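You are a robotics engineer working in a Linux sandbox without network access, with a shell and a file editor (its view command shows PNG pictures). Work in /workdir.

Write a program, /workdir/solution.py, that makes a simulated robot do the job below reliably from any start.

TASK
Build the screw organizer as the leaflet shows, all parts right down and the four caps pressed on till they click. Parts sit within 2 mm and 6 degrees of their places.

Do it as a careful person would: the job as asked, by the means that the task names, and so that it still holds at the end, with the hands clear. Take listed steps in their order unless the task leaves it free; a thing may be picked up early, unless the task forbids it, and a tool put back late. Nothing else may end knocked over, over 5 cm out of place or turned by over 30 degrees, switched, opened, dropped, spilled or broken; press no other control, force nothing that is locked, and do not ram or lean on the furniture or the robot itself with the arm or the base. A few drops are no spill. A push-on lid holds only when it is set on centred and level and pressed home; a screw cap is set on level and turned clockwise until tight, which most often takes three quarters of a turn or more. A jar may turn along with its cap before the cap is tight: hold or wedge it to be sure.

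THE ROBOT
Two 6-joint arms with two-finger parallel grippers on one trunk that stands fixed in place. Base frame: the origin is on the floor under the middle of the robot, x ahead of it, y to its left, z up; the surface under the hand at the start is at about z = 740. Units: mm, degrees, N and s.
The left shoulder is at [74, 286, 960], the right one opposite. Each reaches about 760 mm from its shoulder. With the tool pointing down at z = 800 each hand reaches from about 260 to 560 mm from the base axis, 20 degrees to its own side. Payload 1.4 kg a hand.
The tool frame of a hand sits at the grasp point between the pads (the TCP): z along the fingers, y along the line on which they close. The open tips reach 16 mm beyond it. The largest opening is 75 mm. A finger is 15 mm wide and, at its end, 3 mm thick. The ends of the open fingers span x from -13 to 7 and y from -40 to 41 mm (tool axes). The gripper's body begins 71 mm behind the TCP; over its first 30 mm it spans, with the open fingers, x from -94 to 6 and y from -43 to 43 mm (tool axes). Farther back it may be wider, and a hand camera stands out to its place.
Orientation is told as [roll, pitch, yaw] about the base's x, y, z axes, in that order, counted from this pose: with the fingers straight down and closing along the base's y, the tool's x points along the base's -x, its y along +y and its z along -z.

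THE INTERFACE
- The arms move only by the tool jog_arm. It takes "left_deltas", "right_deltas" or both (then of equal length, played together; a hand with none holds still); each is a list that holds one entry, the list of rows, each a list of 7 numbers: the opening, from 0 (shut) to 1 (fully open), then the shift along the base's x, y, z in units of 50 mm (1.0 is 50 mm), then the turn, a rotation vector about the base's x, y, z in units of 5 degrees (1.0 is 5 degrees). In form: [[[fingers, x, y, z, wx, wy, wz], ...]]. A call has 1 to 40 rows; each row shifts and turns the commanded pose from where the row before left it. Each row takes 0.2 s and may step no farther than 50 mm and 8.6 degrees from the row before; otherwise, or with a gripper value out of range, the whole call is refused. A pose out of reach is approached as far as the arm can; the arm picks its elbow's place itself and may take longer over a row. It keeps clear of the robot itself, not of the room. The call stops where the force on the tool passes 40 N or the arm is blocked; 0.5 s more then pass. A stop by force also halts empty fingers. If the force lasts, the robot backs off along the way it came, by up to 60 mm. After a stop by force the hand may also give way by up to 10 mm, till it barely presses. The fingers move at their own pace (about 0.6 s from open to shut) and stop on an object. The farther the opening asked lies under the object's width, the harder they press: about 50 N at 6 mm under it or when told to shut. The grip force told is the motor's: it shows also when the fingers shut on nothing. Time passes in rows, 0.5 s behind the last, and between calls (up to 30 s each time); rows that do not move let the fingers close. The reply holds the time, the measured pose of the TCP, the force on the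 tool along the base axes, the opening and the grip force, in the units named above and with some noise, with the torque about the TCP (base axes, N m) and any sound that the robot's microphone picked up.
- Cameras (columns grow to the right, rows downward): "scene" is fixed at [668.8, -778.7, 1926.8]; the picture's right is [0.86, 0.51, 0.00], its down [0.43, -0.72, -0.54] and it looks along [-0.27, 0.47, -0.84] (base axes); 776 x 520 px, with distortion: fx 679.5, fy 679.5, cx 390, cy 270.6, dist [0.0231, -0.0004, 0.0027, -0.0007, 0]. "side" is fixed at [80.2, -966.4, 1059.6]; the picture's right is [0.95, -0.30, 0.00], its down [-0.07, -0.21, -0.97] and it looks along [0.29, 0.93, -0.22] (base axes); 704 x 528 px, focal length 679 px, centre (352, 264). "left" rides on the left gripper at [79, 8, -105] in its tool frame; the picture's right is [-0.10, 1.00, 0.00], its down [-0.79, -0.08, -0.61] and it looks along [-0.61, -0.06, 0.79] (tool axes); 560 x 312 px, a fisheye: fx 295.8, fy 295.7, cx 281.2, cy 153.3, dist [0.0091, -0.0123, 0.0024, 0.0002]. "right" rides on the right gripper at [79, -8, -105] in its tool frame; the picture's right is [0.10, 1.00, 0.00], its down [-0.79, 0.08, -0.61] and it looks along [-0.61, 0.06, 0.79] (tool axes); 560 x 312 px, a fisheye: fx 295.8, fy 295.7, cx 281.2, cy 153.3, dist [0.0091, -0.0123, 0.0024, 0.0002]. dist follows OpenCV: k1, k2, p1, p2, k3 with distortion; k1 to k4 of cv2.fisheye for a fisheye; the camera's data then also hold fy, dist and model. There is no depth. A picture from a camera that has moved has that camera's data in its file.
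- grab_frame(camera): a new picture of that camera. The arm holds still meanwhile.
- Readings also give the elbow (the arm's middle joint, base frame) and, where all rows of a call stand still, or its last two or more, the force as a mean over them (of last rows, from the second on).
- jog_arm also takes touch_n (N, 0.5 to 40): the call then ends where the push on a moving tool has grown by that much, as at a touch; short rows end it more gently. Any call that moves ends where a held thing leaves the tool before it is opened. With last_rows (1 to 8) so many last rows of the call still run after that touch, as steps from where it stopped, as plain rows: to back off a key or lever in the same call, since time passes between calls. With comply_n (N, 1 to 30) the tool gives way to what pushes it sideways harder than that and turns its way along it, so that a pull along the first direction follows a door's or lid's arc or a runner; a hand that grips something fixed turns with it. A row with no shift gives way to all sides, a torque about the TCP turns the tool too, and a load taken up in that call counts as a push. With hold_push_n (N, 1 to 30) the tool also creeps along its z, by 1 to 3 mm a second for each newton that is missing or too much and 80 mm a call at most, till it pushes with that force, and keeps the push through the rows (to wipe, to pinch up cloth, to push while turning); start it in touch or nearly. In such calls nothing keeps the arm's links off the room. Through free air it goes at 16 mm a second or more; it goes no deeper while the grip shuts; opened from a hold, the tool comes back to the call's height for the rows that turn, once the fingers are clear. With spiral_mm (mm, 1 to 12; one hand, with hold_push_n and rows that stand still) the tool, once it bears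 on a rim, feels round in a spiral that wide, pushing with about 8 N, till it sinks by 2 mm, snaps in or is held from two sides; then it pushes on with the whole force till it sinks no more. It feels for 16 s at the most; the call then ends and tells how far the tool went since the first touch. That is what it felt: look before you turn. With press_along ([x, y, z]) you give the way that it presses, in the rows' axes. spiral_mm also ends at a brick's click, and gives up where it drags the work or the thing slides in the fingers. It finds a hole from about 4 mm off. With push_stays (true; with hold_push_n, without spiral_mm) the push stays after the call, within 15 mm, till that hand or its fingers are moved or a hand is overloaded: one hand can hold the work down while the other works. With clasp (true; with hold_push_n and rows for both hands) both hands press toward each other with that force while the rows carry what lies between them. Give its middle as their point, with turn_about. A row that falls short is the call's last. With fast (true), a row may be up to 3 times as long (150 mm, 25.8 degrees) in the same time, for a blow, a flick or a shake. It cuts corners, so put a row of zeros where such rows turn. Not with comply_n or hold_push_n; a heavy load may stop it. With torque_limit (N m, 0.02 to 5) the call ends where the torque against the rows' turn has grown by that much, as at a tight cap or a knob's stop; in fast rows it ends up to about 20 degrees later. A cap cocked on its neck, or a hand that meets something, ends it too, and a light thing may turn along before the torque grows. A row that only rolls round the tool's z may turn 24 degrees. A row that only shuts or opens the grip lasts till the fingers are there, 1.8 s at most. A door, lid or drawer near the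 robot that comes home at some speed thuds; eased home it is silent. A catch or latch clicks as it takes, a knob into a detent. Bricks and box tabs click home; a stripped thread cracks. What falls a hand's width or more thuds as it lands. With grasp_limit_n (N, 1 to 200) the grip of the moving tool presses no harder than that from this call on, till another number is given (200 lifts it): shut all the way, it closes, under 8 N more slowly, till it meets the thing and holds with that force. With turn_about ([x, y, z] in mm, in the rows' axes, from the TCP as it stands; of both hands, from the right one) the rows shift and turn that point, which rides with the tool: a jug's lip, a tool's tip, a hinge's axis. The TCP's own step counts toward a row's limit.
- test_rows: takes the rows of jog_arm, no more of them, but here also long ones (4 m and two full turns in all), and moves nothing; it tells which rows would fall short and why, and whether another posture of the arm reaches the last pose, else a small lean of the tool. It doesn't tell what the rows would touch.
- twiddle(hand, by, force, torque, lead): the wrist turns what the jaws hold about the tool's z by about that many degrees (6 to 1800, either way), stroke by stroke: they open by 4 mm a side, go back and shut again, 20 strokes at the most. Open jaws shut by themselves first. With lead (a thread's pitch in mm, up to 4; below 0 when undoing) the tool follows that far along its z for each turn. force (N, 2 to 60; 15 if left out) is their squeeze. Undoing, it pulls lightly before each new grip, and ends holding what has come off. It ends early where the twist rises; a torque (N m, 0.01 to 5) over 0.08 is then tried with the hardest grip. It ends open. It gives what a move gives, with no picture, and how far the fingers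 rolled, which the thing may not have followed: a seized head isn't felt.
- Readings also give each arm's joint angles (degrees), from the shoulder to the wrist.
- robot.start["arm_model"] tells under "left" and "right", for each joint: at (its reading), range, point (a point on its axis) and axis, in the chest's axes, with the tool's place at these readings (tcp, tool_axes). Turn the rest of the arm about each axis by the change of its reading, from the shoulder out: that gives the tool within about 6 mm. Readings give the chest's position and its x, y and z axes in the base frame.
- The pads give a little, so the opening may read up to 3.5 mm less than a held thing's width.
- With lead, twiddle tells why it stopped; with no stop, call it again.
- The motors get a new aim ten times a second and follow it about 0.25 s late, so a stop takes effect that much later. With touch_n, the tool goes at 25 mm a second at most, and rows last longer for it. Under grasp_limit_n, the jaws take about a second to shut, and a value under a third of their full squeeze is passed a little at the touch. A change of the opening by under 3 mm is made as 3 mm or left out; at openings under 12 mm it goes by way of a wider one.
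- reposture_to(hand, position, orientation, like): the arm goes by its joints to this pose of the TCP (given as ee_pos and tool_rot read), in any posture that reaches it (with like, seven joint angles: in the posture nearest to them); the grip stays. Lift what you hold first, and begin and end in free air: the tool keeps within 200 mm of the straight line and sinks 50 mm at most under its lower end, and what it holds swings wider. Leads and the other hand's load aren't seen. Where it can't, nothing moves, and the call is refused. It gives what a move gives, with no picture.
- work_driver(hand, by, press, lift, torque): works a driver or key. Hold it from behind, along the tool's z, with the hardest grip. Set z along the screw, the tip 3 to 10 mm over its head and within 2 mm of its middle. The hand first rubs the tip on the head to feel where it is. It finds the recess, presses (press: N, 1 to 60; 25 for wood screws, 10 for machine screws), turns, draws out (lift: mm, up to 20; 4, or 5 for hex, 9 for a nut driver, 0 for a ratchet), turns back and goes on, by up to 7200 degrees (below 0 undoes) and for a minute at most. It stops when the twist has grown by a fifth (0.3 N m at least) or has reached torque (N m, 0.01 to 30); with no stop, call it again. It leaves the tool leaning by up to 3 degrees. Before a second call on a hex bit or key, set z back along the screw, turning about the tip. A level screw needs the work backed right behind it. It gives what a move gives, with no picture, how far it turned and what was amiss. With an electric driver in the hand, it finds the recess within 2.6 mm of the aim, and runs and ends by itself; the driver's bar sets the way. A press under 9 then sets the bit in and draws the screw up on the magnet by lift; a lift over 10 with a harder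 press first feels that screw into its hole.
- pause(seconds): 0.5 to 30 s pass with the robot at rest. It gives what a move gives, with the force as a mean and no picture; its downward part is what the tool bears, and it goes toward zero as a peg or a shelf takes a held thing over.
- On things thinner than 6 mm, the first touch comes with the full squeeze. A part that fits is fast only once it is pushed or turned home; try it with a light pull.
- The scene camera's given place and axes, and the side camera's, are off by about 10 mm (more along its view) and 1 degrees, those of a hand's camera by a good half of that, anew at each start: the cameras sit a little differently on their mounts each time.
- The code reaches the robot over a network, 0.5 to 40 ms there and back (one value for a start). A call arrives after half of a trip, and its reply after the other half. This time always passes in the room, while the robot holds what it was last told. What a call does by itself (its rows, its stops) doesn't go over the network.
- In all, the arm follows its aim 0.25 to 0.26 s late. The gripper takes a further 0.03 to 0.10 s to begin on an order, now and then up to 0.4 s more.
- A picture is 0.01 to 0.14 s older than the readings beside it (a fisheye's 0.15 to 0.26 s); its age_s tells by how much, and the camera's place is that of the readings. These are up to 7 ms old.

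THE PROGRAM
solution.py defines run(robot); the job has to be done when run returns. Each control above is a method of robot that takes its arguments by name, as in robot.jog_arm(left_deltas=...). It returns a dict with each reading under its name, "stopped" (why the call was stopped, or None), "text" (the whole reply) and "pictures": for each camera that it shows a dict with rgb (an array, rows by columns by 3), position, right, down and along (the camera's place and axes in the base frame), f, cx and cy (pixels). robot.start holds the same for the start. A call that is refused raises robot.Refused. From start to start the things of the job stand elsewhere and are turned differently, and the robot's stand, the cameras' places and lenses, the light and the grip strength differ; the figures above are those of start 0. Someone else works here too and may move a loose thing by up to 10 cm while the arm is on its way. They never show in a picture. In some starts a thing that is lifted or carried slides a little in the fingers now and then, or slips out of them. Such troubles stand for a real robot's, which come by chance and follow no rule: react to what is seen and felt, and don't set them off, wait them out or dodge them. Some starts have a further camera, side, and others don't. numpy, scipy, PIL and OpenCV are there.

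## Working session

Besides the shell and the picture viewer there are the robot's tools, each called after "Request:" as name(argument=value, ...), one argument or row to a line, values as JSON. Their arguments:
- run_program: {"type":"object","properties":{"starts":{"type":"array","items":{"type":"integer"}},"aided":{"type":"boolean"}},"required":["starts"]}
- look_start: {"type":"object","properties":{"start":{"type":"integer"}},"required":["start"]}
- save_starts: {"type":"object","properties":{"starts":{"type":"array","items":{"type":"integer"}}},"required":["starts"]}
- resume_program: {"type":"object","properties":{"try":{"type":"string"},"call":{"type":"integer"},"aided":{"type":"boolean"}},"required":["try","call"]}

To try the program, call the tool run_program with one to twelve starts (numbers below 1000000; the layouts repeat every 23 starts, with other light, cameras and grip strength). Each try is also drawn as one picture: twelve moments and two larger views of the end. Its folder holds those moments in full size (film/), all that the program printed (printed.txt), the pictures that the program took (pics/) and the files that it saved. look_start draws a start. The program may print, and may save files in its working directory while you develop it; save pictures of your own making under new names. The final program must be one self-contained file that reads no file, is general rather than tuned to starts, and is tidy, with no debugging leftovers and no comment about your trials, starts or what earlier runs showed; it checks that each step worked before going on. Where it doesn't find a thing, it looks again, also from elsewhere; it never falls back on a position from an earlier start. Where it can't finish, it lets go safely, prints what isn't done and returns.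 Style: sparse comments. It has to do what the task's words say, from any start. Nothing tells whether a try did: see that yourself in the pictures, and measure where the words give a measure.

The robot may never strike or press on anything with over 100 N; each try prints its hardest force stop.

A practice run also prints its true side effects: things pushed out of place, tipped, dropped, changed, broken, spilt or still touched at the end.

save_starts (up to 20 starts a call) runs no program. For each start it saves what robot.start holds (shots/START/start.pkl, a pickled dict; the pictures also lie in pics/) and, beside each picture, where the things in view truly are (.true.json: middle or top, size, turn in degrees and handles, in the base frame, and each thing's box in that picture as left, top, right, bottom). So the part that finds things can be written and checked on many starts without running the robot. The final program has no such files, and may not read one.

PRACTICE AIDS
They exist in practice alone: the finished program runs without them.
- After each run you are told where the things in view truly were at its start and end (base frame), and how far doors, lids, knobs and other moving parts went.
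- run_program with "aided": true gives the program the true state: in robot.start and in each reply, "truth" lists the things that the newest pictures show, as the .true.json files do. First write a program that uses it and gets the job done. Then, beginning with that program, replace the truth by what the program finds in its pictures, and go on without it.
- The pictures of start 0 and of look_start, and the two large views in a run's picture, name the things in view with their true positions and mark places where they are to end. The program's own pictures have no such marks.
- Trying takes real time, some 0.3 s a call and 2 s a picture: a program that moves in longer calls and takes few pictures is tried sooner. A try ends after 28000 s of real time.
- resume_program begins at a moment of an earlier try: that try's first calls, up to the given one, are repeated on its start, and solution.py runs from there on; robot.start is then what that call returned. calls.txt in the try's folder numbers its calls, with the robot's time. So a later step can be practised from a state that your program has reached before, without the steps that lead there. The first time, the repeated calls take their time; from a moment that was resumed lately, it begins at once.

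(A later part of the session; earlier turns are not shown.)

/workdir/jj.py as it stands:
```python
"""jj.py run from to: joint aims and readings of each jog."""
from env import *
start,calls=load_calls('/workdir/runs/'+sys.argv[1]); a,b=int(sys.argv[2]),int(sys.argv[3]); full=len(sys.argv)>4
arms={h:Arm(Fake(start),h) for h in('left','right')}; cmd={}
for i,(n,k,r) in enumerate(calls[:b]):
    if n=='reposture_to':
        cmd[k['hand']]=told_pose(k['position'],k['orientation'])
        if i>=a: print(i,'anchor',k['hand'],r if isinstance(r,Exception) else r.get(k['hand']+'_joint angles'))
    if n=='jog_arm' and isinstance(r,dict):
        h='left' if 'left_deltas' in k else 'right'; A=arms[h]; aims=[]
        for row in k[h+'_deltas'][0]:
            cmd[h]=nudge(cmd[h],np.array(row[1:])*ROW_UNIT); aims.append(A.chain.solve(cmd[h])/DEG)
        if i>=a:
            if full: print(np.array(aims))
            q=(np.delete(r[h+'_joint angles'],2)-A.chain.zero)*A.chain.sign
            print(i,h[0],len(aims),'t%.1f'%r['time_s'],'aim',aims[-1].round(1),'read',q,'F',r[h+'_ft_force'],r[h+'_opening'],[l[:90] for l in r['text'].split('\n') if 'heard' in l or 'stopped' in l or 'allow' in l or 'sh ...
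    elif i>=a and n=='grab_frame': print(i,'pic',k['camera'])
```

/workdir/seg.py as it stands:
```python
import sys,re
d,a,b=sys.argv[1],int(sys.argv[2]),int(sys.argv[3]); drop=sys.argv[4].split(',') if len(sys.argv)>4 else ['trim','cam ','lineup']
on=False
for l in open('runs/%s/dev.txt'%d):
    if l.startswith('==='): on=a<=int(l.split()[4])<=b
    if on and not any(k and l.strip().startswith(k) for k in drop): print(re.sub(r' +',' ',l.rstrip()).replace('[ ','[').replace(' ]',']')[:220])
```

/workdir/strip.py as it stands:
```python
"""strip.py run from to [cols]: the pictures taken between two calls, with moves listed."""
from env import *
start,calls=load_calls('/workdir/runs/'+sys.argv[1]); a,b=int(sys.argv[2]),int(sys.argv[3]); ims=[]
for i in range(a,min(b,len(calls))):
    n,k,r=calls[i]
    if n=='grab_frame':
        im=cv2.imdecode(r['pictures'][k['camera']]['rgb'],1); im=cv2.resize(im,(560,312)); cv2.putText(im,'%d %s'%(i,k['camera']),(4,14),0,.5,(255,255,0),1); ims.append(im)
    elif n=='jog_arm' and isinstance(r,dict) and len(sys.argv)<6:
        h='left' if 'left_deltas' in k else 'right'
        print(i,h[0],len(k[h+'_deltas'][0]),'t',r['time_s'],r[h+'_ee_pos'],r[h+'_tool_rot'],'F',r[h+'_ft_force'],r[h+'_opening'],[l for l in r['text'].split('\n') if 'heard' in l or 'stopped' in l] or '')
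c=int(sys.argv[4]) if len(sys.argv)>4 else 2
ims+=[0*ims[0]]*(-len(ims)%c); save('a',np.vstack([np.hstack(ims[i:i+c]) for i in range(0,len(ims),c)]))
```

```bash
cd /workdir && python jj.py 019_start102 279 345 | grep -v pic | cut -c1-150; python jj.py 019_start102 325 329 full | cut -c1-150
```

```text
280 r 25 t368.7 aim [-11.5  71.7  29.7  58.4  45.   73.6] read [-11.4  72.3  27.9  59.1  44.8  73.7] F [-5.5, 0.8, -0.8] 36.0 ["right joints allow a t
282 r 8 t370.9 aim [-10.9  74.4  28.9  55.9  45.3  74. ] read [-11.   76.3  26.8  56.6  45.3  74.2] F [4.5, -0.1, -0.9] 36.0 ["right joints allow a tu
284 r 7 t373.0 aim [-11.   75.3  29.6  54.9  45.1  73.9] read [-11.1  75.5  28.6  55.1  44.9  73.8] F [-8.1, 1.0, 0.5] 36.0 ["right joints allow a tur
285 r 2 t373.9 aim [-11.1  75.9  28.7  55.5  45.1  73.8] read [-11.1  77.6  24.8  57.5  44.9  73.8] F [-5.3, 1.4, 1.1] 36.0 ["right joints allow a tur
286 r 6 t375.7 aim [-11.1  77.   26.1  57.1  45.1  73.8] read [-11.1  77.6  26.5  57.1  44.9  73.8] F [-7.0, 0.6, -0.8] 36.0 ["right joints allow a tu
287 r 6 t377.4 aim [-10.8  77.1  26.6  56.4  46.2  74.2] read [-10.9  77.8  24.   57.5  45.8  74.3] F [-6.6, 1.4, 0.7] 36.0 ["right joints allow a tur
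288 r 6 t379.2 aim [-10.9  78.1  24.   58.3  45.4  74.4] read [-10.9  78.4  22.7  59.   45.3  74.3] F [-7.1, 1.3, 0.1] 36.0 ["right joints allow a tur
289 r 7 t381.2 aim [-11.   71.9  28.3  59.2  45.5  74.1] read [-10.9  73.   28.2  59.7  45.3  74.1] F [8.5, -1.3, -0.8] 36.0 ["right joints allow a tu
291 r 20 t385.9 aim [-27.3  35.8 117.7 -31.7  -4.4  70.7] read [-27.1  36.4 117.3 -31.4  -4.1  70.7] F [2.2, -1.3, -0.7] 36.0 ["right joints allow a t
293 r 27 t392.3 aim [-25.3  38.7  96.9  -2.2 -14.1 -81.7] read [-25.4  38.9  97.4  -2.2 -13.9 -81.7] F [-2.1, 0.3, -0.5] 36.0 ["right joints allow a t
296 r 14 t402.1 aim [ -7.1  69.3  37.3  58.6  23.7 -98.6] read [ -7.1  69.5  37.5  58.8  23.5 -98.6] F [-5.3, 0.3, -0.6] 39.2 ["right joints allow a t
298 r 7 t404.1 aim [ -6.9  71.2  38.2  55.9  23.8 -98.2] read [ -7.   71.   40.   55.2  23.6 -98.5] F [-4.3, 0.8, -1.4] 39.2 ["right joints allow a tu
299 r 2 t405.0 aim [ -7.1  70.6  39.4  55.1  23.4 -98.6] read [ -7.1  71.   38.3  55.4  23.5 -98.5] F [2.7, -0.1, 0.0] 39.2 ["right joints allow a tur
300 r 2 t405.9 aim [ -7.1  70.7  39.   55.5  23.2 -98.5] read [ -7.1  71.   40.5  55.5  23.1 -98.5] F [-6.7, 1.2, -1.6] 39.2 ["right joints allow a tu
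301 r 6 t407.9 aim [ -7.2  70.7  39.3  55.1  23.5 -98.5] read [ -7.1  71.   39.5  55.2  23.2 -98.5] F [0.9, -0.4, -0.2] 39.2 ["right joints allow a tu
303 r 6 t409.8 aim [ -7.7  72.2  37.6  55.6  22.4 -98.7] read [ -7.6  72.4  37.6  55.9  22.4 -98.8] F [-2.3, -0.6, -0.4] 39.2 ["right joints allow a t
304 r 2 t410.7 aim [ -7.9  72.   37.6  55.7  21.9 -98.8] read [ -7.7  72.4  37.6  55.9  21.9 -98.8] F [-3.4, 0.8, -0.7] 39.2 ["right joints allow a tu
305 r 2 t411.6 aim [ -7.8  72.   37.5  55.8  22.  -98.6] read [ -7.7  72.4  37.3  56.1  21.9 -98.6] F [-6.3, 0.6, 0.2] 39.2 ["right joints allow a tur
306 r 2 t412.5 aim [ -8.   72.   37.3  56.1  21.2 -98.6] read [ -7.9  72.4  37.2  56.6  21.3 -98.6] F [-4.2, 0.1, -0.7] 39.2 ["right joints allow a tu
307 r 2 t413.4 aim [ -7.9  72.   37.2  56.1  21.3 -98.8] read [ -7.9  72.3  36.3  56.4  21.3 -98.7] F [7.1, -0.9, 0.1] 39.2 ["right joints allow a tur
308 r 7 t415.4 aim [ -8.   68.8  36.9  58.8  21.3 -98.9] read [ -7.9  68.8  37.7  59.   21.3 -99.1] F [-1.0, -0.3, -0.3] 39.2 ["right joints allow a t
310 r 16 t419.4 aim [ -37.9   43.3   86.5   16.9  -40.2 -109.8] read [ -38.2   44.    86.4   16.5  -40.4 -109.9] F [-1.0, -1.2, -1.0] 39.2 ["right joi
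312 r 29 t426.2 aim [-24.6  34.7 104.7  -3.8   4.6  59.2] read [-24.5  35.3 104.7  -3.5   4.6  59.1] F [0.6, -1.1, -1.1] 39.2 ["right joints allow a t
315 r 14 t435.6 aim [-11.   71.9  28.5  58.9  44.8  73.9] read [-11.2  72.   29.1  58.7  44.5  73.7] F [4.7, -0.4, 0.7] 36.0 ["right joints allow a tu
317 r 8 t437.8 aim [-10.9  74.   30.3  55.8  45.2  74.1] read [-11.   75.1  31.   55.5  44.9  74. ] F [-4.6, 0.3, -1.4] 36.0 ["right joints allow a tu
318 r 8 t440.1 aim [-11.5  72.   28.1  60.7  45.1  73.7] read [-11.5  70.7  27.9  61.2  45.   73.2] F [-5.6, 0.8, 0.5] 36.0 ["right joints allow a tur
320 r 22 t445.3 aim [ -4.8  49.3  81.3  18.1  36.4 -49.5] read [ -4.8  49.7  81.5  18.   36.4 -49.4] F [0.4, 0.8, -0.6] 36.0 ["right joints allow a tu
322 r 14 t449.0 aim [ -27.    41.8   86.2   21.3  -14.8 -105.3] read [ -27.1   42.1   86.5   21.2  -14.8 -105.6] F [1.4, 0.0, 0.8] 36.0 ["right joints
325 r 30 t463.1 aim [-11.1  71.5  29.4  58.3  44.9  73.8] read [-11.2  72.5  28.6  58.8  44.9  73.9] F [4.7, -1.2, -0.2] 36.0 ["right joints allow a t
327 r 7 t465.3 aim [-11.1  74.2  29.6  55.7  45.3  74. ] read [-11.2  74.6  26.3  57.   45.3  74.3] F [1.2, 0.1, 1.2] 36.0 ["right joints allow a turn
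328 r 6 t467.1 aim [-11.1  71.5  28.1  57.6  45.5  74.1] read [-11.2  72.9  27.3  59.   45.3  74. ] F [1.4, -0.4, -1.1] 36.0 ["right joints allow a tu
330 r 23 t472.4 aim [ -9.1  43.7  88.1  13.6  21.6 -52.9] read [ -9.2  44.4  87.8  13.8  21.7 -52.8] F [1.5, -1.4, -0.6] 36.0 ["right joints allow a t
332 r 27 t478.8 aim [-14.3  43.1  72.8  40.9  23.5  97.5] read [-14.3  43.2  72.4  41.4  23.3  97.6] F [-0.6, 0.3, -1.0] 36.0 ["right joints allow a t
335 r 11 t489.9 aim [-11.2  65.5  40.8  51.2  44.5  73.5] read [-11.2  66.5  39.8  52.   44.4  73.6] F [9.0, 0.0, -0.5] 39.2 ["right joints allow a tu
337 r 8 t492.1 aim [-11.2  68.9  41.1  47.8  44.9  74.1] read [-11.2  68.8  42.4  47.1  44.7  73.8] F [-2.2, 0.0, -0.4] 39.2 ["right joints allow a tu
339 r 7 t494.1 aim [-11.2  70.   40.5  47.1  44.9  74. ] read [-11.2  70.1  41.   47.   44.7  73.8] F [-3.3, 0.2, -0.6] 39.2 ["right joints allow a tu
340 r 2 t495.1 aim [-11.2  69.7  41.1  46.8  44.4  74.2] read [-11.2  70.1  41.1  47.   44.2  74. ] F [-3.0, 0.3, -1.4] 39.2 ["right joints allow a tu
341 r 2 t496.2 aim [-11.2  69.7  41.1  46.8  44.4  74.2] read [-11.2  70.1  41.1  46.4  44.3  74. ] F [2.4, -0.3, 0.9] 5.0 ["right joints allow a turn
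342 r 8 t498.3 aim [-11.7  65.7  40.9  50.2  44.4  73.6] read [-11.6  69.1  41.8  47.1  43.4  73.9] F [14.8, -2.7, -5.0] 5.0 ["right joints allow a tu
343 r 5 t499.8 aim [-11.8  64.8  40.   45.4  47.   73.9] read [-11.8  69.1  41.8  47.   43.6  73.9] F [2.5, 0.7, -6.6] 5.0 ["right joints allow a turn
344 r 8 t502.1 aim [-11.8  65.7  40.9  50.2  44.5  73.6] read [-11.8  66.6  40.1  50.7  44.2  73.6] F [7.1, -1.3, -0.3] 5.0 ["right joints allow a tur
[[ -27.39   38.24   81.91   30.08  -15.63 -105.63]
 [ -26.01   36.85   77.83   34.91  -12.08  -99.62]
 [ -25.65   39.48   76.92   34.38  -10.5   -94.82]
 [ -25.28   42.13   75.98   33.88   -8.9   -90.02]
 [ -24.62   43.55   73.82   35.07   -6.38  -82.39]
 [ -23.96   44.99   71.63   36.25   -3.86  -74.76]
 [ -23.29   46.42   69.46   37.43   -1.32  -67.09]
 [ -22.62   47.86   67.3    38.6     1.22  -59.4 ]
 [ -21.95   49.33   65.08   39.79    3.78  -51.69]
 [ -21.28   50.77   62.89   40.98    6.37  -43.96]
 [ -20.61   52.23   60.68   42.19    8.96  -36.21]
 [ -19.94   53.68   58.47   43.39   11.57  -28.44]
 [ -19.26   55.13   56.28   44.57   14.18  -20.67]
 [ -18.58   56.59   54.06   45.78   16.8   -12.87]
 [ -17.9    58.05   51.85   46.98   19.41   -5.05]
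 [ -17.22   59.5    49.64   48.17   22.03    2.77]
 [ -16.54   60.99   47.39   49.39   24.66   10.59]
 [ -15.86   62.43   45.21   50.57   27.28   18.44]
 [ -15.18   63.9    42.97   51.79   29.92   26.28]
 [ -14.5    65.38   40.71   53.01   32.54   34.12]
 [ -13.81   66.84   38.51   54.2    35.18   41.98]
 [ -13.13   68.3    36.27   55.43   37.8    49.83]
 [ -12.45   69.73   34.12   56.59   40.43   57.67]
 [ -11.77   71.26   31.76   57.86   43.05   65.52]
 [ -11.13   72.6    29.76   58.8    45.32   72.3 ]
 [ -10.79   73.37   28.53   59.2    46.24   75.02]
 [ -10.71   73.48   28.4    58.96   46.08   74.51]
 [ -10.71   73.48   28.4    58.96   46.08   74.51]
 [ -10.71   73.48   28.4    58.96   46.08   74.51]
 [ -11.09   71.51   29.38   58.26   44.94   73.83]]
325 r 30 t463.1 aim [-11.1  71.5  29.4  58.3  44.9  73.8] read [-11.2  72.5  28.6  58.8  44.9  73.9] F [4.7, -1.2, -0.2] 36.0 ["right joints allow a t
326 pic right
[[-11.13  74.55  29.98  56.35  46.31  74.65]
 [-11.13  75.46  30.5   55.08  46.4   74.71]
 [-11.14  75.93  30.7   54.79  46.44  74.72]
 [-11.14  76.11  30.58  55.03  46.42  74.73]
 [-11.14  76.11  30.58  55.03  46.42  74.73]
 [-11.14  76.11  30.58  55.03  46.42  74.73]
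 [-11.14  74.17  29.61  55.72  45.29  74.03]]
327 r 7 t465.3 aim [-11.1  74.2  29.6  55.7  45.3  74. ] read [-11.2  74.6  26.3  57.   45.3  74.3] F [1.2, 0.1, 1.2] 36.0 ["right joints allow a turn
[[-11.12  70.68  28.45  57.98  45.48  73.4 ]
 [-11.12  69.7   29.05  58.31  45.48  73.35]
 [-11.13  69.55  29.1   58.24  45.47  73.35]
 [-11.13  69.55  29.1   58.24  45.47  73.35]
 [-11.13  69.55  29.1   58.24  45.47  73.35]
 [-11.12  71.51  28.13  57.55  45.48  74.05]]
328 r 6 t467.1 aim [-11.1  71.5  28.1  57.6  45.5  74.1] read [-11.2  72.9  27.3  59.   45.3  74. ] F [1.4, -0.4, -1.1] 36.0 ["right joints allow a tu
```

```bash
cd /workdir && python seg.py 019_start104 325 404 | cut -c1-200 | head -70; python jj.py 019_start104 372 392 | cut -c1-170
```

```text
=== step 4 call 325 t 438.4 real 1702 cpu 90
kit [0.02 -0.11 0. 0. 0. -0.03] q 0.75 n 974
costs long divider [[1.0, 1.4], [1.7, 2.5]] [[0, 1], [1, 0]]
holds long divider 1.3 [('right', [-12.0, 0.0, 20.0], [0.5, 0.0, -0.87])]
 travel right [-0.02 -0.15 -0.21 0.21 0.11 0.18] [-0.01 -0.08 0.17 -0.12 -0.01 0.11] [0.08 -0.01 -0.07 -0.09 0.07 0.02]
 sight [-0.33 -0.31 -0.26 0.19 0.67 -0.02] q 0.70 n 148
 line right [-0.98 0.15 0.25]
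 sight [0.13 0.27 0.01 -0.09 0.17 -0.08] q 0.64 n 175
 line right [0.23 -0.42 0.43]
 closed 5.1 6.0 [-0.15 0. 0.58 0. -0.01 0.]
 line right [1.09 -0.68 -0.04]
 regrip [-1.37 0.35 0.5 0.05 -0.07 -0.37] q 0.73 n 117 grip [-1.52 0.35 1.08 0.05 -0.08 -0.37]
holds long divider -4.3 [('right', [-14.0, -0.0, 20.0], [0.5, 0.0, -0.87])]
 travel left [0.06 0.14 -0.37 -0.12 -0.24 0.04] [0.04 -0.03 -0.02 -0.03 0.03 -0.01] [0.14 -0.03 0.13 0.09 0.06 0.11]
 travel right [-0.21 1.15 0.21 -0.31 -0.61 -0.18] [0.01 -0.14 0.14 -0.09 0.05 0.13] [0.07 -0.05 -0.08 -0.11 0.02 0.]
 watcher [0.44 0.47 0.51 0.55] 40 own 0.89
 travel left [-0.11 -0.11 -0.19 0.22 -0.1 -0.19] [0.05 -0.02 -0. -0.06 0.04 0.01] [0.13 -0.02 0.15 0.11 0.05 0.13]
 regrip [0.9 -0.36 -0.96 0.04 0.2 0.14] q 0.71 n 335 grip [-0.62 -0.01 0.12 0.09 0.12 -0.23]
 bundle [0.72] [-0.69 0.06 0.09 0.15 0.08 -0.27]
 line right [0.23 -2.25 -2.28]
 bundle [0.79] [-0.86 0.31 0.15 -0.13 0.22 -0.22]
 bundle [0.72] [-0.87 0.18 0.35 0.5 0.19 -0.52]
 bundle [0.59] [-0.79 0.26 0.32 0.25 0.21 -0.43]
 bundle [0.69] [-0.74 0.07 0.37 0.16 0.25 -0.31]
 bundle [0.57] [-0.7 0.25 0.37 -0.11 0.23 -0.18]
 bundle [0.72] [-0.97 0.3 -0.12 0.18 0.05 -0.43]
 DIP long divider 0 0 felt 1.4 seen 0.2 [0.13 1.05 -0.2] [0. 0.]
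 bundle [0.72] [-0.94 0.29 -0.03 0.35 0.22 -0.52]
 DIP long divider 0 0 felt 4.2 seen 3.9 [0.44 -0.02 -3.86] [0. 0.]
 bundle [0.73] [-0.95 0.27 -0.39 0.4 0.31 -0.57]
 PRESS 4 felt -1.4 seen -0.2 [3.36 2.24 7.3] False
 line right [1.59 0.6 6.9]
 LOCATE home [-0.22 0.42 0.02 0.01 -0.52 0.35] q 0.36 n 299 s -4 free [-0.54 0.73 0.92 -0.19 -4.33 0.04] q 0.59 n 301 s 67
 travel right [0.1 -0.19 0.16 0.36 -0.21 -0.07] [-0. -0.12 0.13 -0.12 0.07 0.13] [0.08 -0.07 -0.1 -0.14 0.03 0.01]
 travel left [0.06 -0.03 -0.37 0.07 0.26 0.07] [0.05 -0.02 0.03 -0.06 0.01 -0.] [0.12 -0.01 0.12 0.11 0.03 0.13]
 line left [-0.05 0.64 0.37]
 BEAR 4.0 [-11.91 6.95 -19.36] [-0.29 0.16 1.95] False
 line left [1.76 -0.15 5.01]
 LOCATE home [0.03 -2.51 -0.26 0.34 0.13 0.07] q 0.11 n 271 s -129 free [12.77 0.44 -2.86 -0.07 30.08 0.06] q 0.82 n 269 s 164
TROUBLE the long divider is not in its place
kit [0.01 -0.11 0. 0. 0. -0.02] q 0.72 n 1048
 travel right [0.07 -0. -0.08 0.05 0.35 -0.34] [-0.01 -0.12 0.14 -0.13 0.04 0.17] [0.07 -0.07 -0.1 -0.14 0.06 0.04]
inspect long divider [35.3 0.64 47.51] q 0.81 n 147 lead 82
 travel left [-0.1 0.04 0.38 -0.37 -0.07 -0.06] [0.06 -0.02 -0.01 -0.03 0.02 0.] [0.13 -0.01 0.09 0.08 0.03 0.14]
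inspect long divider [35.29 0.63 47.71] q 0.81 n 389 lead 148
=== step 4 call 404 t 539.3 real 1960 cpu 103
kit [0.23 -0.12 0. 0. -0. 0.03] q 0.76 n 986
costs long divider [[100.1, 100.0], [1.8, 2.6]] [[1, 0], [0, 1]]
holds long divider 1.7 [('right', [0.0, 0.0, 20.0], [0.38, 0.0, -0.92])]
 travel right [-0.07 0.99 -0.17 0.16 -0.06 -0.11] [-0. -0.18 0.15 -0.14 0.04 0.18] [0.06 -0.12 -0.12 -0.15 0.07 0.03]
 sight [-0.25 -1.15 -0.26 0.04 0.87 0.1] q 0.64 n 161
 line right [10.71 -1.13 3.79]
TROUBLE the right hand has met something
kit [0.13 -0.12 0. 0. 0. 0.] q 0.75 n 1122
 travel right [0.09 -0.11 0.7 -0.92 0.18 0.25] [-0.01 -0.17 0.09 -0.08 0.02 0.15] [0.07 -0.11 -0.17 -0.2 0.08 0.05]
inspect long divider [87.18 -309.74 36.54] q 0.80 n 120 lead 86
 travel left [0.07 -0.26 0.43 -0.38 0.07 -0.01] [0.05 0.01 -0.05 0.01 0.01 0.01] [0.14 0.01 0.12 0.11 0.03 0.13]
inspect long divider [86.96 -309.78 36.67] q 0.79 n 410 lead 172
372 pic right
373 pic left
374 r 7 t499.2 aim [ 29.6  63.3  49.9  49.8 -30.2 -52.9] read [ 29.6  61.2  50.5  49.5 -30.  -52.9] F [-0.4, -0.1, 3.1] 5.1 ["right joints allow a turn about the tool's z
375 pic right
376 pic left
377 r 7 t501.3 aim [ 29.6  63.6  50.5  49.4 -30.2 -52.9] read [ 29.6  61.5  50.9  48.8 -30.  -52.9] F [-6.4, -3.0, 2.1] 5.1 ["right joints allow a turn about the tool's z
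378 pic right
379 pic left
380 r 4 t502.9 aim [ 28.7  63.6  49.2  49.8 -31.4 -51.7] read [ 29.2  62.1  49.7  49.6 -30.1 -52.6] F [-2.2, -1.4, 2.4] 5.1 ["right joints allow a turn about the tool's z
381 r 5 t504.4 aim [ 29.3  65.1  51.3  51.  -28.5 -52.5] read [ 29.3  62.3  49.5  49.7 -29.9 -52.6] F [5.2, 3.7, 7.9] 5.1 ["right joints allow a turn about the tool's z o
382 pic right
383 pic left
384 r 3 t505.8 aim [ 29.4  61.9  49.5  49.6 -30.  -52.5] read [ 29.4  62.1  49.5  49.6 -30.1 -52.6] F [9.9, 3.4, 2.7] 5.1 ["right joints allow a turn about the tool's z o
385 r 1 t506.5 aim [ 29.4  61.6  49.4  49.5 -30.2 -52.5] read [ 29.4  61.8  50.   49.4 -30.1 -52.6] F [2.0, 0.9, 0.8] 5.1 ["right joints allow a turn about the tool's z o
386 r 2 t507.6 aim [ 29.4  61.6  49.4  49.5 -30.2 -52.5] read [ 29.4  61.8  50.   49.4 -30.1 -52.6] F [3.5, 1.3, 1.2] 22.0 ["right joints allow a turn about the tool's z 
387 r 8 t509.8 aim [ 29.4  60.1  43.1  57.3 -30.2 -52.5] read [ 29.4  60.2  42.4  57.9 -30.1 -52.7] F [5.3, 2.9, 1.1] 22.0 ["right joints allow a turn about the tool's z 
388 pic right
389 pic left
390 r 20 t514.9 aim [-22.2  -0.4  92.   71.9   0.2   0.2] read [-22.1  -0.3  92.2  72.4  -0.1   0. ] F [0.7, -0.2, 0.3] 22.0 ["right joints allow a turn about the tool's 
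391 l 26 t520.7 aim [-33.3  50.7  59.7  47.5 -13.6 -36.6] read [-33.2  51.   59.5  47.7 -13.3 -36.5] F [1.6, -1.4, 0.9] 0.0 ["left joints allow a turn about the tool's z 
```

```bash
cd /workdir && python seg.py 019_start94 342 390 'cam ' | cut -c1-170 | head -130
```

```text
=== step 5 call 342 t 438.9 real 1880 cpu 129
kit [-0.07 0.06 -0. 0. 0. -0.03] q 0.79 n 969
costs long divider [[0.8]] [[0, 0]]
holds long divider 0.8 [('right', [0.0, 0.0, 20.0], [0.26, 0.0, -0.97])]
 travel right [-0.17 -0.04 0.78 -0.3 0.04 -0.07] [-0.01 -0.05 -0.1 0.03 -0.02 0.03] [0.06 -0. -0.09 -0.04 0.11 -0.01]
 sight [-0.21 -0.62 -0.31 -0.36 0.5 0.16] q 0.75 n 173
 line right [0.52 -0.02 -0.19]
 line right [0.7 -0.4 0.03]
 sight [0.5 -0.01 0.02 0.55 -1.21 -0.11] q 0.67 n 193
 line right [0.75 0.13 1.7]
 trim [0.75 0.13 1.7 0.19 0. -0.1] [-0. 0.24 -0. -0. -0. -0.]
 trim [0.53 0. 1.2 0.2 0.07 -0.12] [-0. -0. -0. -0. -0. 0.11]
 trim [0.37 -0.26 1.22 0.22 0.14 -0.42] [-0. -0. -0. -0. -0. -0.06]
 trim [0.48 -0.34 1.25 0.23 0.11 -0.35] [-0. -0. -0. -0. -0. 0.]
 closed 5.0 6.0 [0.13 0. 1.28 0. 0.23 0.]
 line right [-0.01 -0.94 -0.9]
 regrip [0.41 -0.44 2.86 -0.57 -5.29 0.37] q 0.65 n 115 grip [0.54 -0.44 4.14 -0.57 -5.06 0.36]
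holds long divider -4.5 [('right', [2.0, -0.0, 24.0], [0.17, 0.0, -0.98])]
 travel left [0.07 -0.07 0.6 -0.35 0.1 0.05] [-0.04 -0.09 0.05 -0.06 -0.01 -0.05] [0.04 -0.1 0.06 0.05 0.1 -0.14]
 travel right [-0.16 0.32 -0.16 0.16 -0.83 -0.2] [0. -0.08 -0.08 0.01 0.04 0.05] [0.05 -0.03 -0.08 -0.03 0.06 -0.03]
 watcher [0.54 0.6 0.74 0.82] 40 own 1.2
 travel left [0.04 0.03 0.12 -0.76 -0.14 -0.27] [-0.05 -0.09 0.04 0. 0.01 -0.03] [0.04 -0.1 0.05 0.01 0.11 -0.12]
 regrip [0.98 -0.24 3. 0.32 -1.25 0.01] q 0.64 n 182 grip [1.52 -0.68 7.14 -0.25 -6.31 0.36]
 bundle [0.64] [3.75 -0.93 6.73 -0.36 -6.2 0.45]
 lineup [-2.42 5.78 -4.73 7.55 1.58 3.59 0.8 0.56 -0.07]
 line right [0.39 -0.7 2.49]
 trim [-1.48 1.25 -2.32 -0.07 0.87 1.61 0.3 -0.04 -0.19] [-0. 0.32 -0. -0. -0.14 -0.29]
 trim [-1.3 -0.3 -2.12 0.52 0.85 1.58 0.29 -0.06 -0.01] [-0. 0.31 -0. -0. -0.11 -0.]
 trim [-1.56 0.34 -2.38 1.23 1.57 2.3 0.29 -0.06 -0.01] [-0. 0.46 -0. -0. -0. -0.]
 trim [-1.14 0.03 -1.71 0.67 0.99 1.5 0.2 0.03 -0.] [-0. 0.29 -0. -0. -0. -0.]
 trim [-0.65 -0.37 -1.09 0.15 1.02 1.41 0.16 0.08 0.] [-0. 0.28 -0. -0. -0. -0.]
 trim [-1.42 0.89 -1.89 1.53 3.32 3.75 0.17 0.06 0.01] [-0. 0.83 -0. -0. -0. -0.18]
 bundle [0.49] [3.5 -0.65 7.13 -0.92 -7.86 0.45]
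 lineup [7.36 -5.9 3.79 1.6 0.53 3.56 1.21 0.43 0.29]
 line right [1.71 0.56 2.4]
 trim [2.33 -2.37 0.67 -2.03 0.46 1.91 0.58 0.13 -0.13] [-0. 0.3 -0. 0.23 -0. -0.]
 trim [2.31 -2.22 0.67 -1.94 0.44 1.88 0.57 0.14 -0.13] [-0. 0.29 -0. 0.22 -0. -0.]
 trim [2.29 -2.09 0.67 -1.86 0.43 1.85 0.57 0.14 -0.13] [-0. 0.29 -0. 0.21 -0. -0.]
 trim [2.53 -2.3 0.86 -2.05 0.42 1.88 0.58 0.13 -0.13] [-0. 0.29 -0. 0.23 -0. -0.]
 trim [2.79 -2.55 1.21 -2.44 0.34 1.72 0.55 0.16 -0.14] [-0. 0.25 -0. 0.27 -0. -0.]
 trim [2.68 -2.32 1.19 -2.36 0.39 1.68 0.52 0.19 -0.14] [-0. 0.25 -0. 0.26 -0. -0.]
 bundle [0.56] [3.08 -0.29 10.1 -0.68 -8.57 0.2]
TROUBLE the long divider has slid in the hand
 line right [1.16 0.43 -0.2]
kit [-0.11 0.01 0. 0. 0. -0.03] q 0.78 n 1054
=== step 5 call 382 t 488.7 real 2018 cpu 138
kit [-0.12 0.03 0. 0. 0. -0.04] q 0.78 n 1054
holds long divider -4.3 [('right', [2.0, -0.0, 30.0], [0.11, 0.0, -0.99])]
 travel right [-0.11 0.4 -0.9 0.48 -0.33 -0.05] [0. -0.08 -0.08 -0.04 0.07 0.05] [0.05 -0.03 -0.08 -0.07 0.08 -0.03]
 watcher [0.56 0.6 0.67 0.85] 40 own 1.3
 travel left [-0.02 0.09 -0.2 -0.32 0.2 -0.1] [-0.05 -0.1 0.05 0.03 -0.01 -0.02] [0.04 -0.11 0.06 -0.02 0.12 -0.13]
 regrip [0.51 -0.36 3.32 1.77 2.16 -0.43] q 0.78 n 226 grip [0.65 -0.4 13.97 1.06 -6.41 -0.35]
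 bundle [0.79] [2.81 -0.07 13.57 1.1 -6.36 -0.33]
 lineup [-9.26 8.93 -4.99 5.26 6.48 2.27 -1.68 -0.84 0.15]
 line right [-0.63 -0.31 -1.08]
 trim [-0.59 -0.04 -0.26 1.94 -0.39 -0.69 -0.12 0.02 0.19] [-0. -0. -0. -0. -0. 0.08]
 trim [-0.65 1.36 -0.31 1.53 -0.37 -0.68 -0.12 0.04 0.05] [-0. -0. -0. -0. -0. -0.13]
 trim [3.37 -4.49 2.89 -2.55 0.67 1.1 0.17 -0.28 0.11] [-0. 0.21 -0. 0.37 -0. 0.08]
 trim [-0.13 2.06 0.39 0.27 -0.15 -0.62 -0.19 0.13 -0.09] [-0. -0. -0. -0. -0. -0.28]
 trim [2.23 -2.43 2.29 -2.02 0.41 0.36 -0.02 -0.07 0.04] [-0. -0. -0. 0.26 -0. -0.]
 bundle [0.76] [2.79 -0.03 13.46 -0.17 -6.46 -0.23]
 lineup [0.17 0.74 0.36 2.5 0.41 0.24 -0.07 0.85 0.16]
 trim [0.17 0.74 0.36 2.5 0.41 0.24 -0.07 0.85 0.16] [-0. -0. -0. -0. 0.16 -0.]
 trim [-0.59 -0.13 -0.24 1.56 0.53 0.22 -0.13 0.79 0.17] [-0. -0. -0. -0. -0. 0.08]
 trim [-0.55 0.37 -0.21 1.43 0.55 0.25 -0.12 0.79 0.12] [-0. -0. -0. -0. -0. 0.]
 trim [-0.52 0.4 -0.19 1.44 0.57 0.27 -0.12 0.79 0.12] [-0. -0. -0. -0. -0. -0.]
 trim [-0.51 0.04 -0.18 1.58 0.58 0.28 -0.12 0.78 0.16] [-0. -0. -0. -0. -0. 0.05]
 trim [-0.85 0.78 -0.45 1.85 0.53 0.17 -0.15 0.81 0.13] [-0. -0. -0. -0. -0. -0.04]
 bundle [0.66] [2.84 -0.07 13.77 0.6 -6.27 -0.31]
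 lineup [-2.48 -2.18 -1.58 -2.07 0.52 -0.29 -0.32 0.26 0.1]
 trim [-2.48 -2.18 -1.58 -2.07 0.52 -0.29 -0.32 0.26 0.1] [-0. -0. -0. -0. -0.32 -0.]
 bundle [0.78] [2.74 0.01 13.46 0.23 -6.44 -0.25]
 lineup [0.63 1.15 0.66 2.94 0.25 0.22 -0.01 0.7 0.15]
 trim [0.63 1.15 0.66 2.94 0.25 0.22 -0.01 0.7 0.15] [-0. -0. -0. -0. 0.23 -0.]
 trim [-0.58 0.19 -0.3 1.5 0.4 0.15 -0.1 0.61 0.13] [-0. -0. -0. -0. -0. 0.03]
 trim [-0.54 0.71 -0.26 1.41 0.41 0.16 -0.1 0.62 0.09] [-0. -0. -0. -0. -0. -0.05]
 trim [-0.52 0.05 -0.25 1.67 0.46 0.22 -0.1 0.61 0.16] [-0. -0. -0. -0. -0. 0.06]
 trim [-0.49 0.11 -0.23 1.71 0.49 0.25 -0.1 0.6 0.16] [-0. -0. -0. -0. -0. 0.05]
 trim [-0.47 1.44 -0.2 1.38 0.5 0.26 -0.1 0.62 0.02] [-0. -0. -0. -0. -0. -0.15]
 bundle [0.78] [2.77 -0.04 13.42 -0.21 -6.4 -0.21]
 lineup [-0.77 0.64 -0.43 1.81 0.56 0.25 -0.12 0.87 0.13]
 trim [-0.77 0.64 -0.43 1.81 0.56 0.25 -0.12 0.87 0.13] [-0. -0. -0. -0. -0. -0.02]
 trim [-0.73 0.74 -0.4 1.88 0.57 0.27 -0.12 0.87 0.13] [-0. -0. -0. -0. -0. -0.03]
 trim [-0.69 0.4 -0.37 2.06 0.58 0.28 -0.12 0.86 0.17] [-0. -0. -0. -0. -0. 0.02]
 trim [-0.66 0.65 -0.34 2.07 0.58 0.29 -0.12 0.87 0.15] [-0. -0. -0. -0. -0. -0.01]
 trim [-0.63 0.72 -0.31 2.12 0.59 0.3 -0.12 0.87 0.15] [-0. -0. -0. -0. 0.09 -0.]
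 trim [-1.81 0.71 -1.25 1.7 0.57 0.06 -0.2 0.85 0.14] [-0. -0. -0. -0. -0. -0.04]
 bundle [0.66] [2.74 -0.04 13.69 0.62 -6.46 -0.31]
 bundle [0.64] [2.62 -0.12 13.8 1.14 -6.27 -0.27]
 DIP long divider 0 0 felt 2.4 seen 2.2 [-1.29 -1.16 -2.16] [0. 0.]
 bundle [0.63] [2.77 -0.07 13.61 0.89 -6.16 -0.25]
 DIP long divider 0 0 felt 3.0 seen 2.4 [-1.59 -1.02 -2.43] [0. 0.]
 bundle [0.67] [2.83 -0.01 13.25 0.8 -5.15 -0.34]
TROUBLE the long divider has slid in the hand
 line right [0.23 -0.65 0.75]
kit [-0.07 -0.04 0. -0. 0. -0.04] q 0.79 n 1105
```

```bash
cd /workdir && python strip.py 019_start104 382 399 2 q
```

```text
(no output)
```

View /workdir/v/a.png

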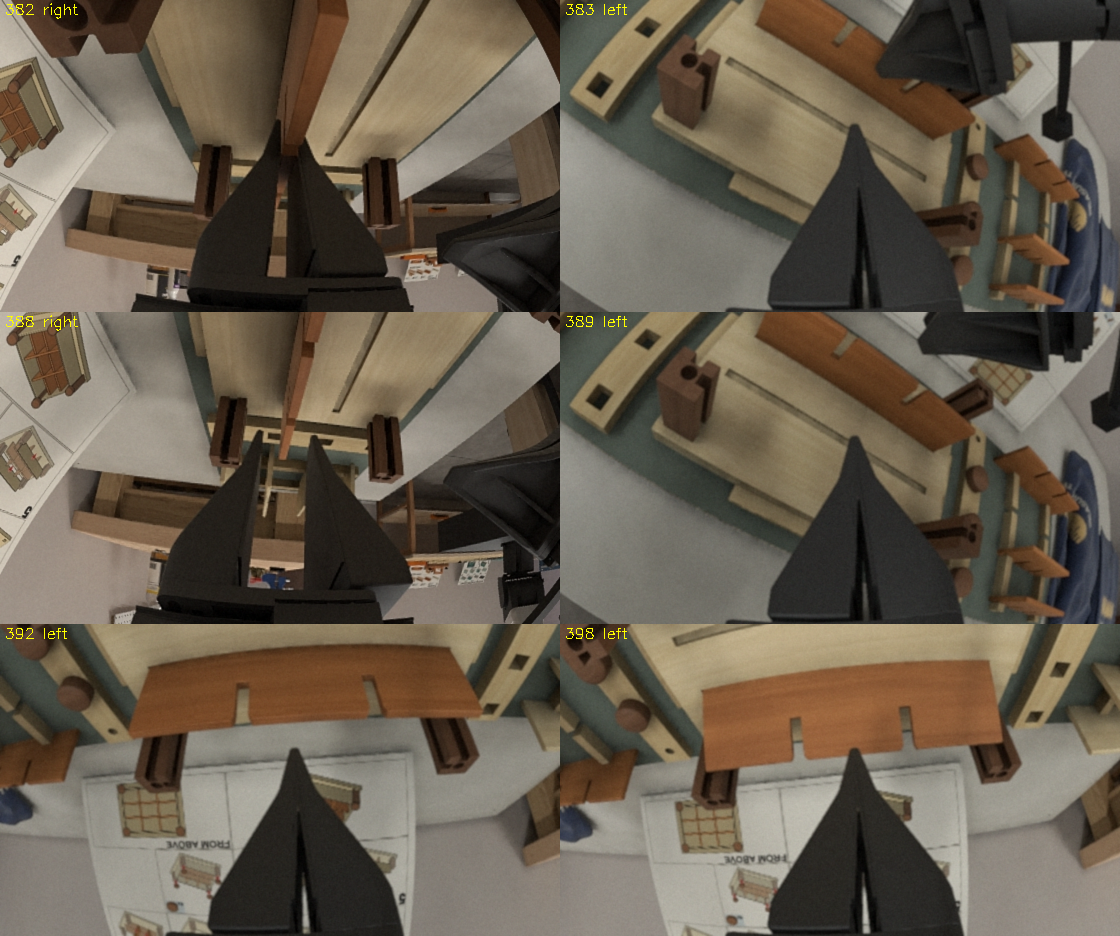

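```bash
cd /workdir && cat rp.py st.py; sed -n 30,60p env.py; cat src/c_vision.py | sed -n 95,334p
```

```text
"""Replay helper: G, rob = prepare('014_start59'); hook things; go()."""
import os,sys,pickle; os.environ['OMP_NUM_THREADS']='1'; os.environ['OPENBLAS_NUM_THREADS']='1'
import numpy as np, cv2
sys.path.insert(0,'/workdir'); from tools import load_calls
np.set_printoptions(precision=2,suppress=True,linewidth=190)
class Done(BaseException): pass
class Replay:
    Refused=RuntimeError
    def __init__(s,folder,last):
        s.start,s.calls=load_calls(folder); s.n=0; s.last=min(last,len(s.calls))
    def __getattr__(s,name):
        def call(**kw):
            if s.n>=s.last: raise Done
            n,k,r=s.calls[s.n]; s.n+=1
            assert n==name,(n,name,s.n)
            if isinstance(r,Exception): raise r
            r=dict(r)
            if r.get('pictures'): r['pictures']={k:{**p,'rgb':cv2.imdecode(p['rgb'],1)} for k,p in r['pictures'].items()}
            return r
        return call
def prepare(name,last=10**9):
    folder='/workdir/runs/'+name; src=open('/workdir/runs/sol%s.py'%name[:3]).read()
    d='/tmp/rp%d_%s'%(os.getpid(),name); os.makedirs(d,exist_ok=True); os.chdir(d)
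    G={'__name__':'sol'}; exec(compile(src,'sol','exec'),G); rob=Replay(folder,last)
    G['Logged'].dump=lambda s:None; G['Logged'].keep=lambda *a:None; G['save_state']=lambda *a:None
    def go():
        try: G['run'](rob)
        except Done: pass
    return G,rob,go
from env import *
def state(name,n):
    st=pickle.load(open('/workdir/runs/%s/state%d.pkl'%(name,n),'rb')); b=Builder(Fake(st['start']))
    G=dict(globals()); exec(open('/workdir/dev/full.py').read(),G); G['load_state'](b,st); return b
            assert n==name,(n,name,s.n)
            if isinstance(r,Exception): raise r
            r=dict(r); s.t=r.get('time_s',s.t)
            if r.get('pictures'): r['pictures']={k:{**p,'rgb':cv2.imdecode(p['rgb'],1)} for k,p in r['pictures'].items()}
            return r
        return call
VERB=[True]
def note(*a):
    if VERB[0]: print(*a)
SOLIDS={k.name:k.solid for k in ORDER}; SOLIDS.update({'F%d'%s:FINGER_SEEN[s] for s in SIGNS}); SOLIDS['P']=PALM; SOLIDS.update({'L%d'%i:s for i,s in enumerate(LINKS)})
KINDS={k.name:k for k in ORDER}
class Rec:
    def __init__(s,folder):
        folder='/workdir/runs/'+folder; s.start,s.calls=load_calls(folder); s.fits=pickle.load(open(folder+'/fits.pkl','rb'))
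    def view(s,d):
        p=s.calls[d['call']][2]['pictures'][d['name']]; v=View({**p,'rgb':cv2.imdecode(p['rgb'],1)})
        v.T=d['T']; v.cast=d['cast']; v.robot=[Body(SOLIDS[n],T) for n,T in d['robot']]; return v
    def get(s,f): return [s.view(d) for d in f['views']], KIT+[Body(SOLIDS[n],T) for n,T in f['others']]
    def show(s,f,T=None,k=2,crop=None):
        views,others=s.get(f); ims=[]
        for v in views:
            b=Body(SOLIDS[f['kind']],f['fit'] if T is None else T); im=overlay(v,[b],k,others)
            if crop:
                c=v.project(b.T[:3,3][None])[0]; x,y=np.clip(c-np.array(crop)/2,0,v.size-crop).astype(int); im=im[y*k:(y+crop[1])*k,x*k:(x+crop[0])*k]
            ims.append(im)
        return ims
    def tune(self, bodies):
        """Takes the colour cast and exposure from the upward faces of what is known to be in view."""
        pixels = grid(*[np.arange(4, n, 10) for n in self.size])
        hits = self.hits(bodies, pixels)
        ok = (hits.material <= PINE) & (hits.normal[:, 2] > 0.9) & ~hits.recess
        if ok.sum() > 15:
            self.cast = self.cast + np.median(self.tint(pixels[ok]) - LIT[hits.material[ok]], 0) + [0, 0, 0.1]

    def odds(self, pixels):
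        """How well the colour at each pixel fits each material."""
        tint = np.float32(self.tint(pixels) / TINT_SD)
        fits = np.full(tint.shape[:-1] + (UNKNOWN + 1,), 0.005, np.float32)
        for m, (lit, way) in enumerate(zip(np.float32(LIT / TINT_SD), np.float32((SHADED - LIT) / TINT_SD))):
            off = tint - lit
            off -= np.clip(off @ way / (way @ way), 0, 1)[..., None] * way
            fits[..., m] = (1 + (off * off).sum(-1) / 6) ** -4
        return fits / fits.sum(-1, keepdims=True)


# ---------------------------------------------------------------- fitting models to picture edges

class Outline:
    """The visible edges of some bodies in one view, each point with the picture's edges found across it.

    share is a point's weight: those on one edge have a part of their error in common.
    """

    def __init__(self, view, bodies, others, pivot, reach, spacing):
        rows = []
        for k, body in enumerate(bodies):
            near = max(norm(move(body.T, body.solid.centre) - view.eye) - body.solid.radius, 60)
            p, w, r, s, e = (a[body.solid.edges[2] < view.f[0] / near / spacing * 1.3] for a in body.solid.edges)
            rows.append((move(body.T, p), w @ body.T[:3, :3].T, r, s, e + 1000 * k, np.full(len(p), k)))
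        P, ways, ranks, soft, edge, owner = map(np.concatenate, zip(*rows))
        u = view.project(P)
        along = view.project(P + ways * 0.1) - u
        keep = view.shows(u, 4) & (ranks < norm(along) * 10 / spacing)
        P, u, along, owner, soft, edge = (a[keep] for a in (P, u, unit(along), owner, soft, edge))
        n = along[:, ::-1] * [1, -1]
        beside = np.vstack([u - 0.4 * n, u + 0.4 * n])
        hits = view.hits(list(bodies) + list(others), beside)
        off_face = ((view.eye + view.rays(beside) * hits.depth[:, None] - np.vstack([P, P])) * hits.normal).sum(1)
        up = hits.normal[:, 2]
        light = (0.68 + np.where(up > 0, 0.32, 0.25) * up) * np.where(hits.recess, 0.62, 1)
        colour, material, depth, body, normal = (a.reshape((2, len(P)) + a.shape[1:]) for a in (
            ALBEDO[hits.material] * light[:, None], hits.material, hits.depth, hits.body, hits.normal))
        distance = norm(P - view.eye)
        slack = 0.5 + 5 * distance / view.f[0]
        own = ((abs(depth - distance) < slack) | (abs(off_face).reshape(2, -1) < 0.05)) & (body == owner)
        black = bodies[0].solid.adds[0].material == BLACK
        keep = own.any(0) & (own | (depth > distance - slack)).all(0) & ((material == BLACK).sum(0) == black)
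        alike = (material[0] == material[1]) & (soft | ((normal[0] * normal[1]).sum(1) > 0.7) & (norm(colour[1] - colour[0]) < 20))
        keep &= ~(own.all(0) & alike)
        self.points, self.pixels, self.normals = P[keep], u[keep], n[keep]
        self.material, self.contrast = material[:, keep], (colour[1] - colour[0])[keep]
        self.border = self.material[0] != self.material[1]
        self.sure = black | self.border & (self.material != UNKNOWN).all(0)
        self.worth = np.where(self.sure, 1, 0.5 * self.border)
        self.share = np.where(self.border, 1, 0.5) / (1 + 0.3 * np.bincount(edge[keep])[edge[keep]])
        self.slope = np.stack([((view.project(self.points + 0.1 * a) - self.pixels) * self.normals).sum(1) * 10
                               for a in (X, Y, Z)], 1)
        self.J = self.about(pivot)
        self._search(view, reach)
        self.offset += EDGE_SHRINK * (own[0, keep].astype(int) - own[1, keep])[:, None] * (not black)

    def about(self, pivot):
        """Pixels across the edge for a shift of the bodies and a turn about the pivot."""
        return np.hstack([self.slope, np.cross(self.points - pivot, self.slope)])

    def _search(self, view, reach):
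        s = np.arange(-reach - 2, reach + 2.01, 0.5)
        u, n = self.pixels[:, None], self.normals[:, None]
        line = u + s[:, None] * n
        profile = sum(sample(view.smooth, line + k * n[..., ::-1] * [1, -1]) for k in (-1.2, 0, 1.2)) / 3
        if reach <= 5:
            level = profile.mean(1, keepdims=True) + 1
            profile = level * (profile / level) ** GAMMA / GAMMA
        step, grey = profile[:, 3:] - profile[:, :-3], unit(profile[:, 3:] + profile[:, :-3])
        s = (s[3:] + s[:-3]) / 2
        light = (step * grey).sum(-1, keepdims=True) * grey
        step = light + (step - light) * np.float32(np.where(self.border, 3, 1))[:, None, None]
        against = np.einsum('nsc,nc->ns', step - 0.4 * self.border[:, None, None] * light, self.contrast) < 0
        r = norm(step) * ~(against & (self.sure | ~self.border & (norm(self.contrast) > 25))[:, None])
        peak = (r[:, 1:-1] > r[:, :-2]) & (r[:, 1:-1] >= r[:, 2:]) & view.shows(line[:, 2:-3], 2)
        strength = np.where(peak, r[:, 1:-1], 0)
        best = np.argsort(-strength, 1)[:, :2 + int(reach) // 5]
        rows = np.arange(len(r))[:, None]
        a, b, c = r[rows, best], r[rows, best + 1], r[rows, best + 2]
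        self.offset = s[best + 1] + np.clip(0.25 * (a - c) / np.minimum(a - 2 * b + c, -1e-6), -0.5, 0.5)
        strength = strength[rows, best]
        self.weight = np.clip((strength - 4) / 12, 0, 1) * np.where(self.sure, 1, 0.6)[:, None]
        self.weight *= np.sqrt(np.maximum(strength, 0) / np.maximum(strength[:, :1], 1))
        for material, k in zip(self.material, (-2.2, 2.2)):
            odds = view.odds(u + (self.offset[..., None] + k) * n)[rows[:, 0], :, material]
            self.weight *= np.where(material[:, None] == UNKNOWN, 1, np.minimum(0.3 + 3 * odds, 1))

    def match(self, d, sigma):
        """For a model shift d: each point's nearest picture edge and how far it is trusted."""
        w = self.weight * np.exp(-0.5 * ((self.offset - (self.J @ d)[:, None]) / sigma) ** 2)
        total = w.sum(1)
        return (w * self.offset).sum(1) / (total + 1e-9), total / (total + 0.12)

    def support(self, ds, sigma):
        moved = np.float32(self.J @ ds.T)
        best = np.zeros_like(moved)
        for o, w in zip(np.float32(self.offset.T), np.float32(self.weight.T)):
            np.maximum(best, w[:, None] * np.maximum(1 - ((moved - o[:, None]) / (2 * sigma)) ** 2, 0), out=best)
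        return best.sum(0)


def settle(outlines, prior, cov, sigmas, d):
    """Robust least squares for one pose change; returns it with the information from the edges."""
    pull = np.linalg.inv(cov)
    for sigma in sigmas:
        H, g = np.zeros_like(cov), np.zeros_like(d)
        for o in outlines:
            target, w = o.match(d, sigma)
            w = w * o.share * 2.5 / sigma ** 2
            H += o.J.T @ (o.J * w[:, None])
            g += o.J.T @ (w * target)
        d = np.linalg.solve(H + pull, g + pull @ prior)
    return d, H


class Fit:
    """A pose refined from the prior (T, cov). outline(T, reach) gives the edges; each stage is a reach in pixels."""

    def __init__(self, prior, cov, outline, stages, tries=0, start=None):
        T = prior if start is None else start
        if tries:
            T = nudge(T, self._rough(outline(T, stages[0]), cov, stages[0], tries))
            stages = stages[1:]
        for reach in stages:
            outlines = outline(T, reach)
            fine = max(reach / 10, 0.6)
            d, self.information = settle(outlines, gap(prior, T), cov,
                                         [*np.geomspace(max(reach / 2.5, 0.8), fine, 6), fine, fine], np.zeros(6))
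            T = nudge(T, d)
        self.T = T
        self.cov = np.linalg.inv(self.information + np.linalg.inv(cov))
        found = np.concatenate([o.match(d, 0.8)[1] for o in outlines])
        worth = np.concatenate([o.worth for o in outlines])
        self.count, self.quality = worth.sum(), found @ worth / (worth.sum() + 5)
        self.score = (found - 0.2 - 0.25 * worth).sum()

    @staticmethod
    def _rough(outlines, cov, reach, tries):
        sigma = max(reach / 11, 1)
        ds = RANDOM.normal(size=(tries, 6)) @ np.linalg.cholesky(cov).T
        ds = ds[np.argsort(-sum(o.support(ds, sigma) for o in outlines))[:2 + tries // 200]]
        ds = np.array([settle(outlines, np.zeros(6), cov, sigma * np.geomspace(1.5, 0.5, 7), d)[0] for d in ds])
        return ds[np.argmax(sum(o.support(ds, sigma / 2) for o in outlines))]


def fit_camera(view, prior, cov, bodies, others, stages, tries=0, start=None):
    def outline(T, reach):
        view.T = T
        o = Outline(view, bodies, others, view.eye, reach, 3 + reach / 5)
        o.J = -o.J
        return [o]

    fit = Fit(prior, cov, outline, stages, tries, start)
    view.T = fit.T
    return fit


def fit_bodies(build, T, cov, views, others, stages, tries=0):
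    """Fits the pose T of whatever build(T) gives."""
    def outline(T, reach):
        return [Outline(view, build(T), others, T[:3, 3], reach, 2 + reach / 8) for view in views]

    return Fit(T, cov, outline, stages, tries)


def fit_part(solid, *args):
    return fit_bodies(lambda T: [Body(solid, T)], *args)


def lever(origin, point):
    """How a pose change told about an origin is told about another point."""
    L = np.eye(6)
    L[:3, 3:] = np.cross(np.eye(3), point - origin).T
    return L


class Bundle:
    """Fits some bodies together with the cameras that see them; the first body rides with the first camera.

    Each body comes with a pivot, the pose expected of it and the covariance of that about the pivot.
    """

    def __init__(self, bodies, pivots, expected, covs, views, others):
        self.bodies, self.pivots, self.expected, self.views, self.others = bodies, pivots, expected, views, others
        self.prior = block_diag(*covs, *[view.cov for view in views])
        self.count = len(bodies)

    def change(self, k, point):
        """How the unknowns move the body k, told about a point."""
        J = np.zeros((6, len(self.prior) // 6, 6))
        J[:, k] = lever(self.pivots[k], point)
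        if k == 0:
            J[:, self.count] = lever(self.views[0].eye, point)
        return J.reshape(6, -1)

    def outlines(self, reach):
        found = []
        for (k, body), (j, view) in itertools.product(enumerate(self.bodies), enumerate(self.views)):
            o = Outline(view, [body], [b for b in self.bodies if b is not body] + self.others, view.eye, reach, 2.2)
            J = o.J @ self.change(k, view.eye)
            J[:, 6 * (self.count + j):][:, :6] -= o.J
            o.J = J
            found.append(o)
        return found

    def foresee(self):
        """The covariance that pictures from these views would leave."""
        H = sum(o.J.T @ (o.J * (5 * o.share * np.where(o.sure, 1, np.minimum(norm(o.contrast) / 100, 0.4)))[:, None])
                for o in self.outlines(1))
        return np.linalg.inv(H + np.linalg.inv(self.prior))

    def fit(self):
        """Moves bodies and cameras to their best poses; gives each body's share of edges found."""
        wanted = np.concatenate([np.linalg.solve(lever(pivot, body.T[:3, 3]), gap(T, body.T))
                                 for body, pivot, T in zip(self.bodies, self.pivots, self.expected)] + [np.zeros(6)] * len(self.views))
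        for reach in (4, 2.5):
            outlines = self.outlines(reach)
            d, _ = settle(outlines, wanted, self.prior, [*np.geomspace(reach / 2.5, 0.6, 5), 0.6], 0 * wanted)
            wanted = wanted - d
            for k, body in enumerate(self.bodies):
                body.T = nudge(body.T, self.change(k, body.T[:3, 3]) @ d)
            for view, step in zip(self.views, d.reshape(-1, 6)[self.count:]):
                view.T = nudge(view.T, step)
        found, worth = np.array([(o.match(d, 0.8)[1] @ o.worth, o.worth.sum()) for o in outlines]).reshape(self.count, -1, 2).sum(1).T
        return found / (worth + 5)


def stages_for(pixels):
    """Search reaches and the number of trial poses for a doubt of so many pixels."""
    reach = float(np.clip(3 * pixels + 2.5, 3, 45))
    return [reach] + [r for r in (12, 5, 2.5) if r < reach * 0.7 or r < 3], int(reach * 40) if reach > 7 else 0
```

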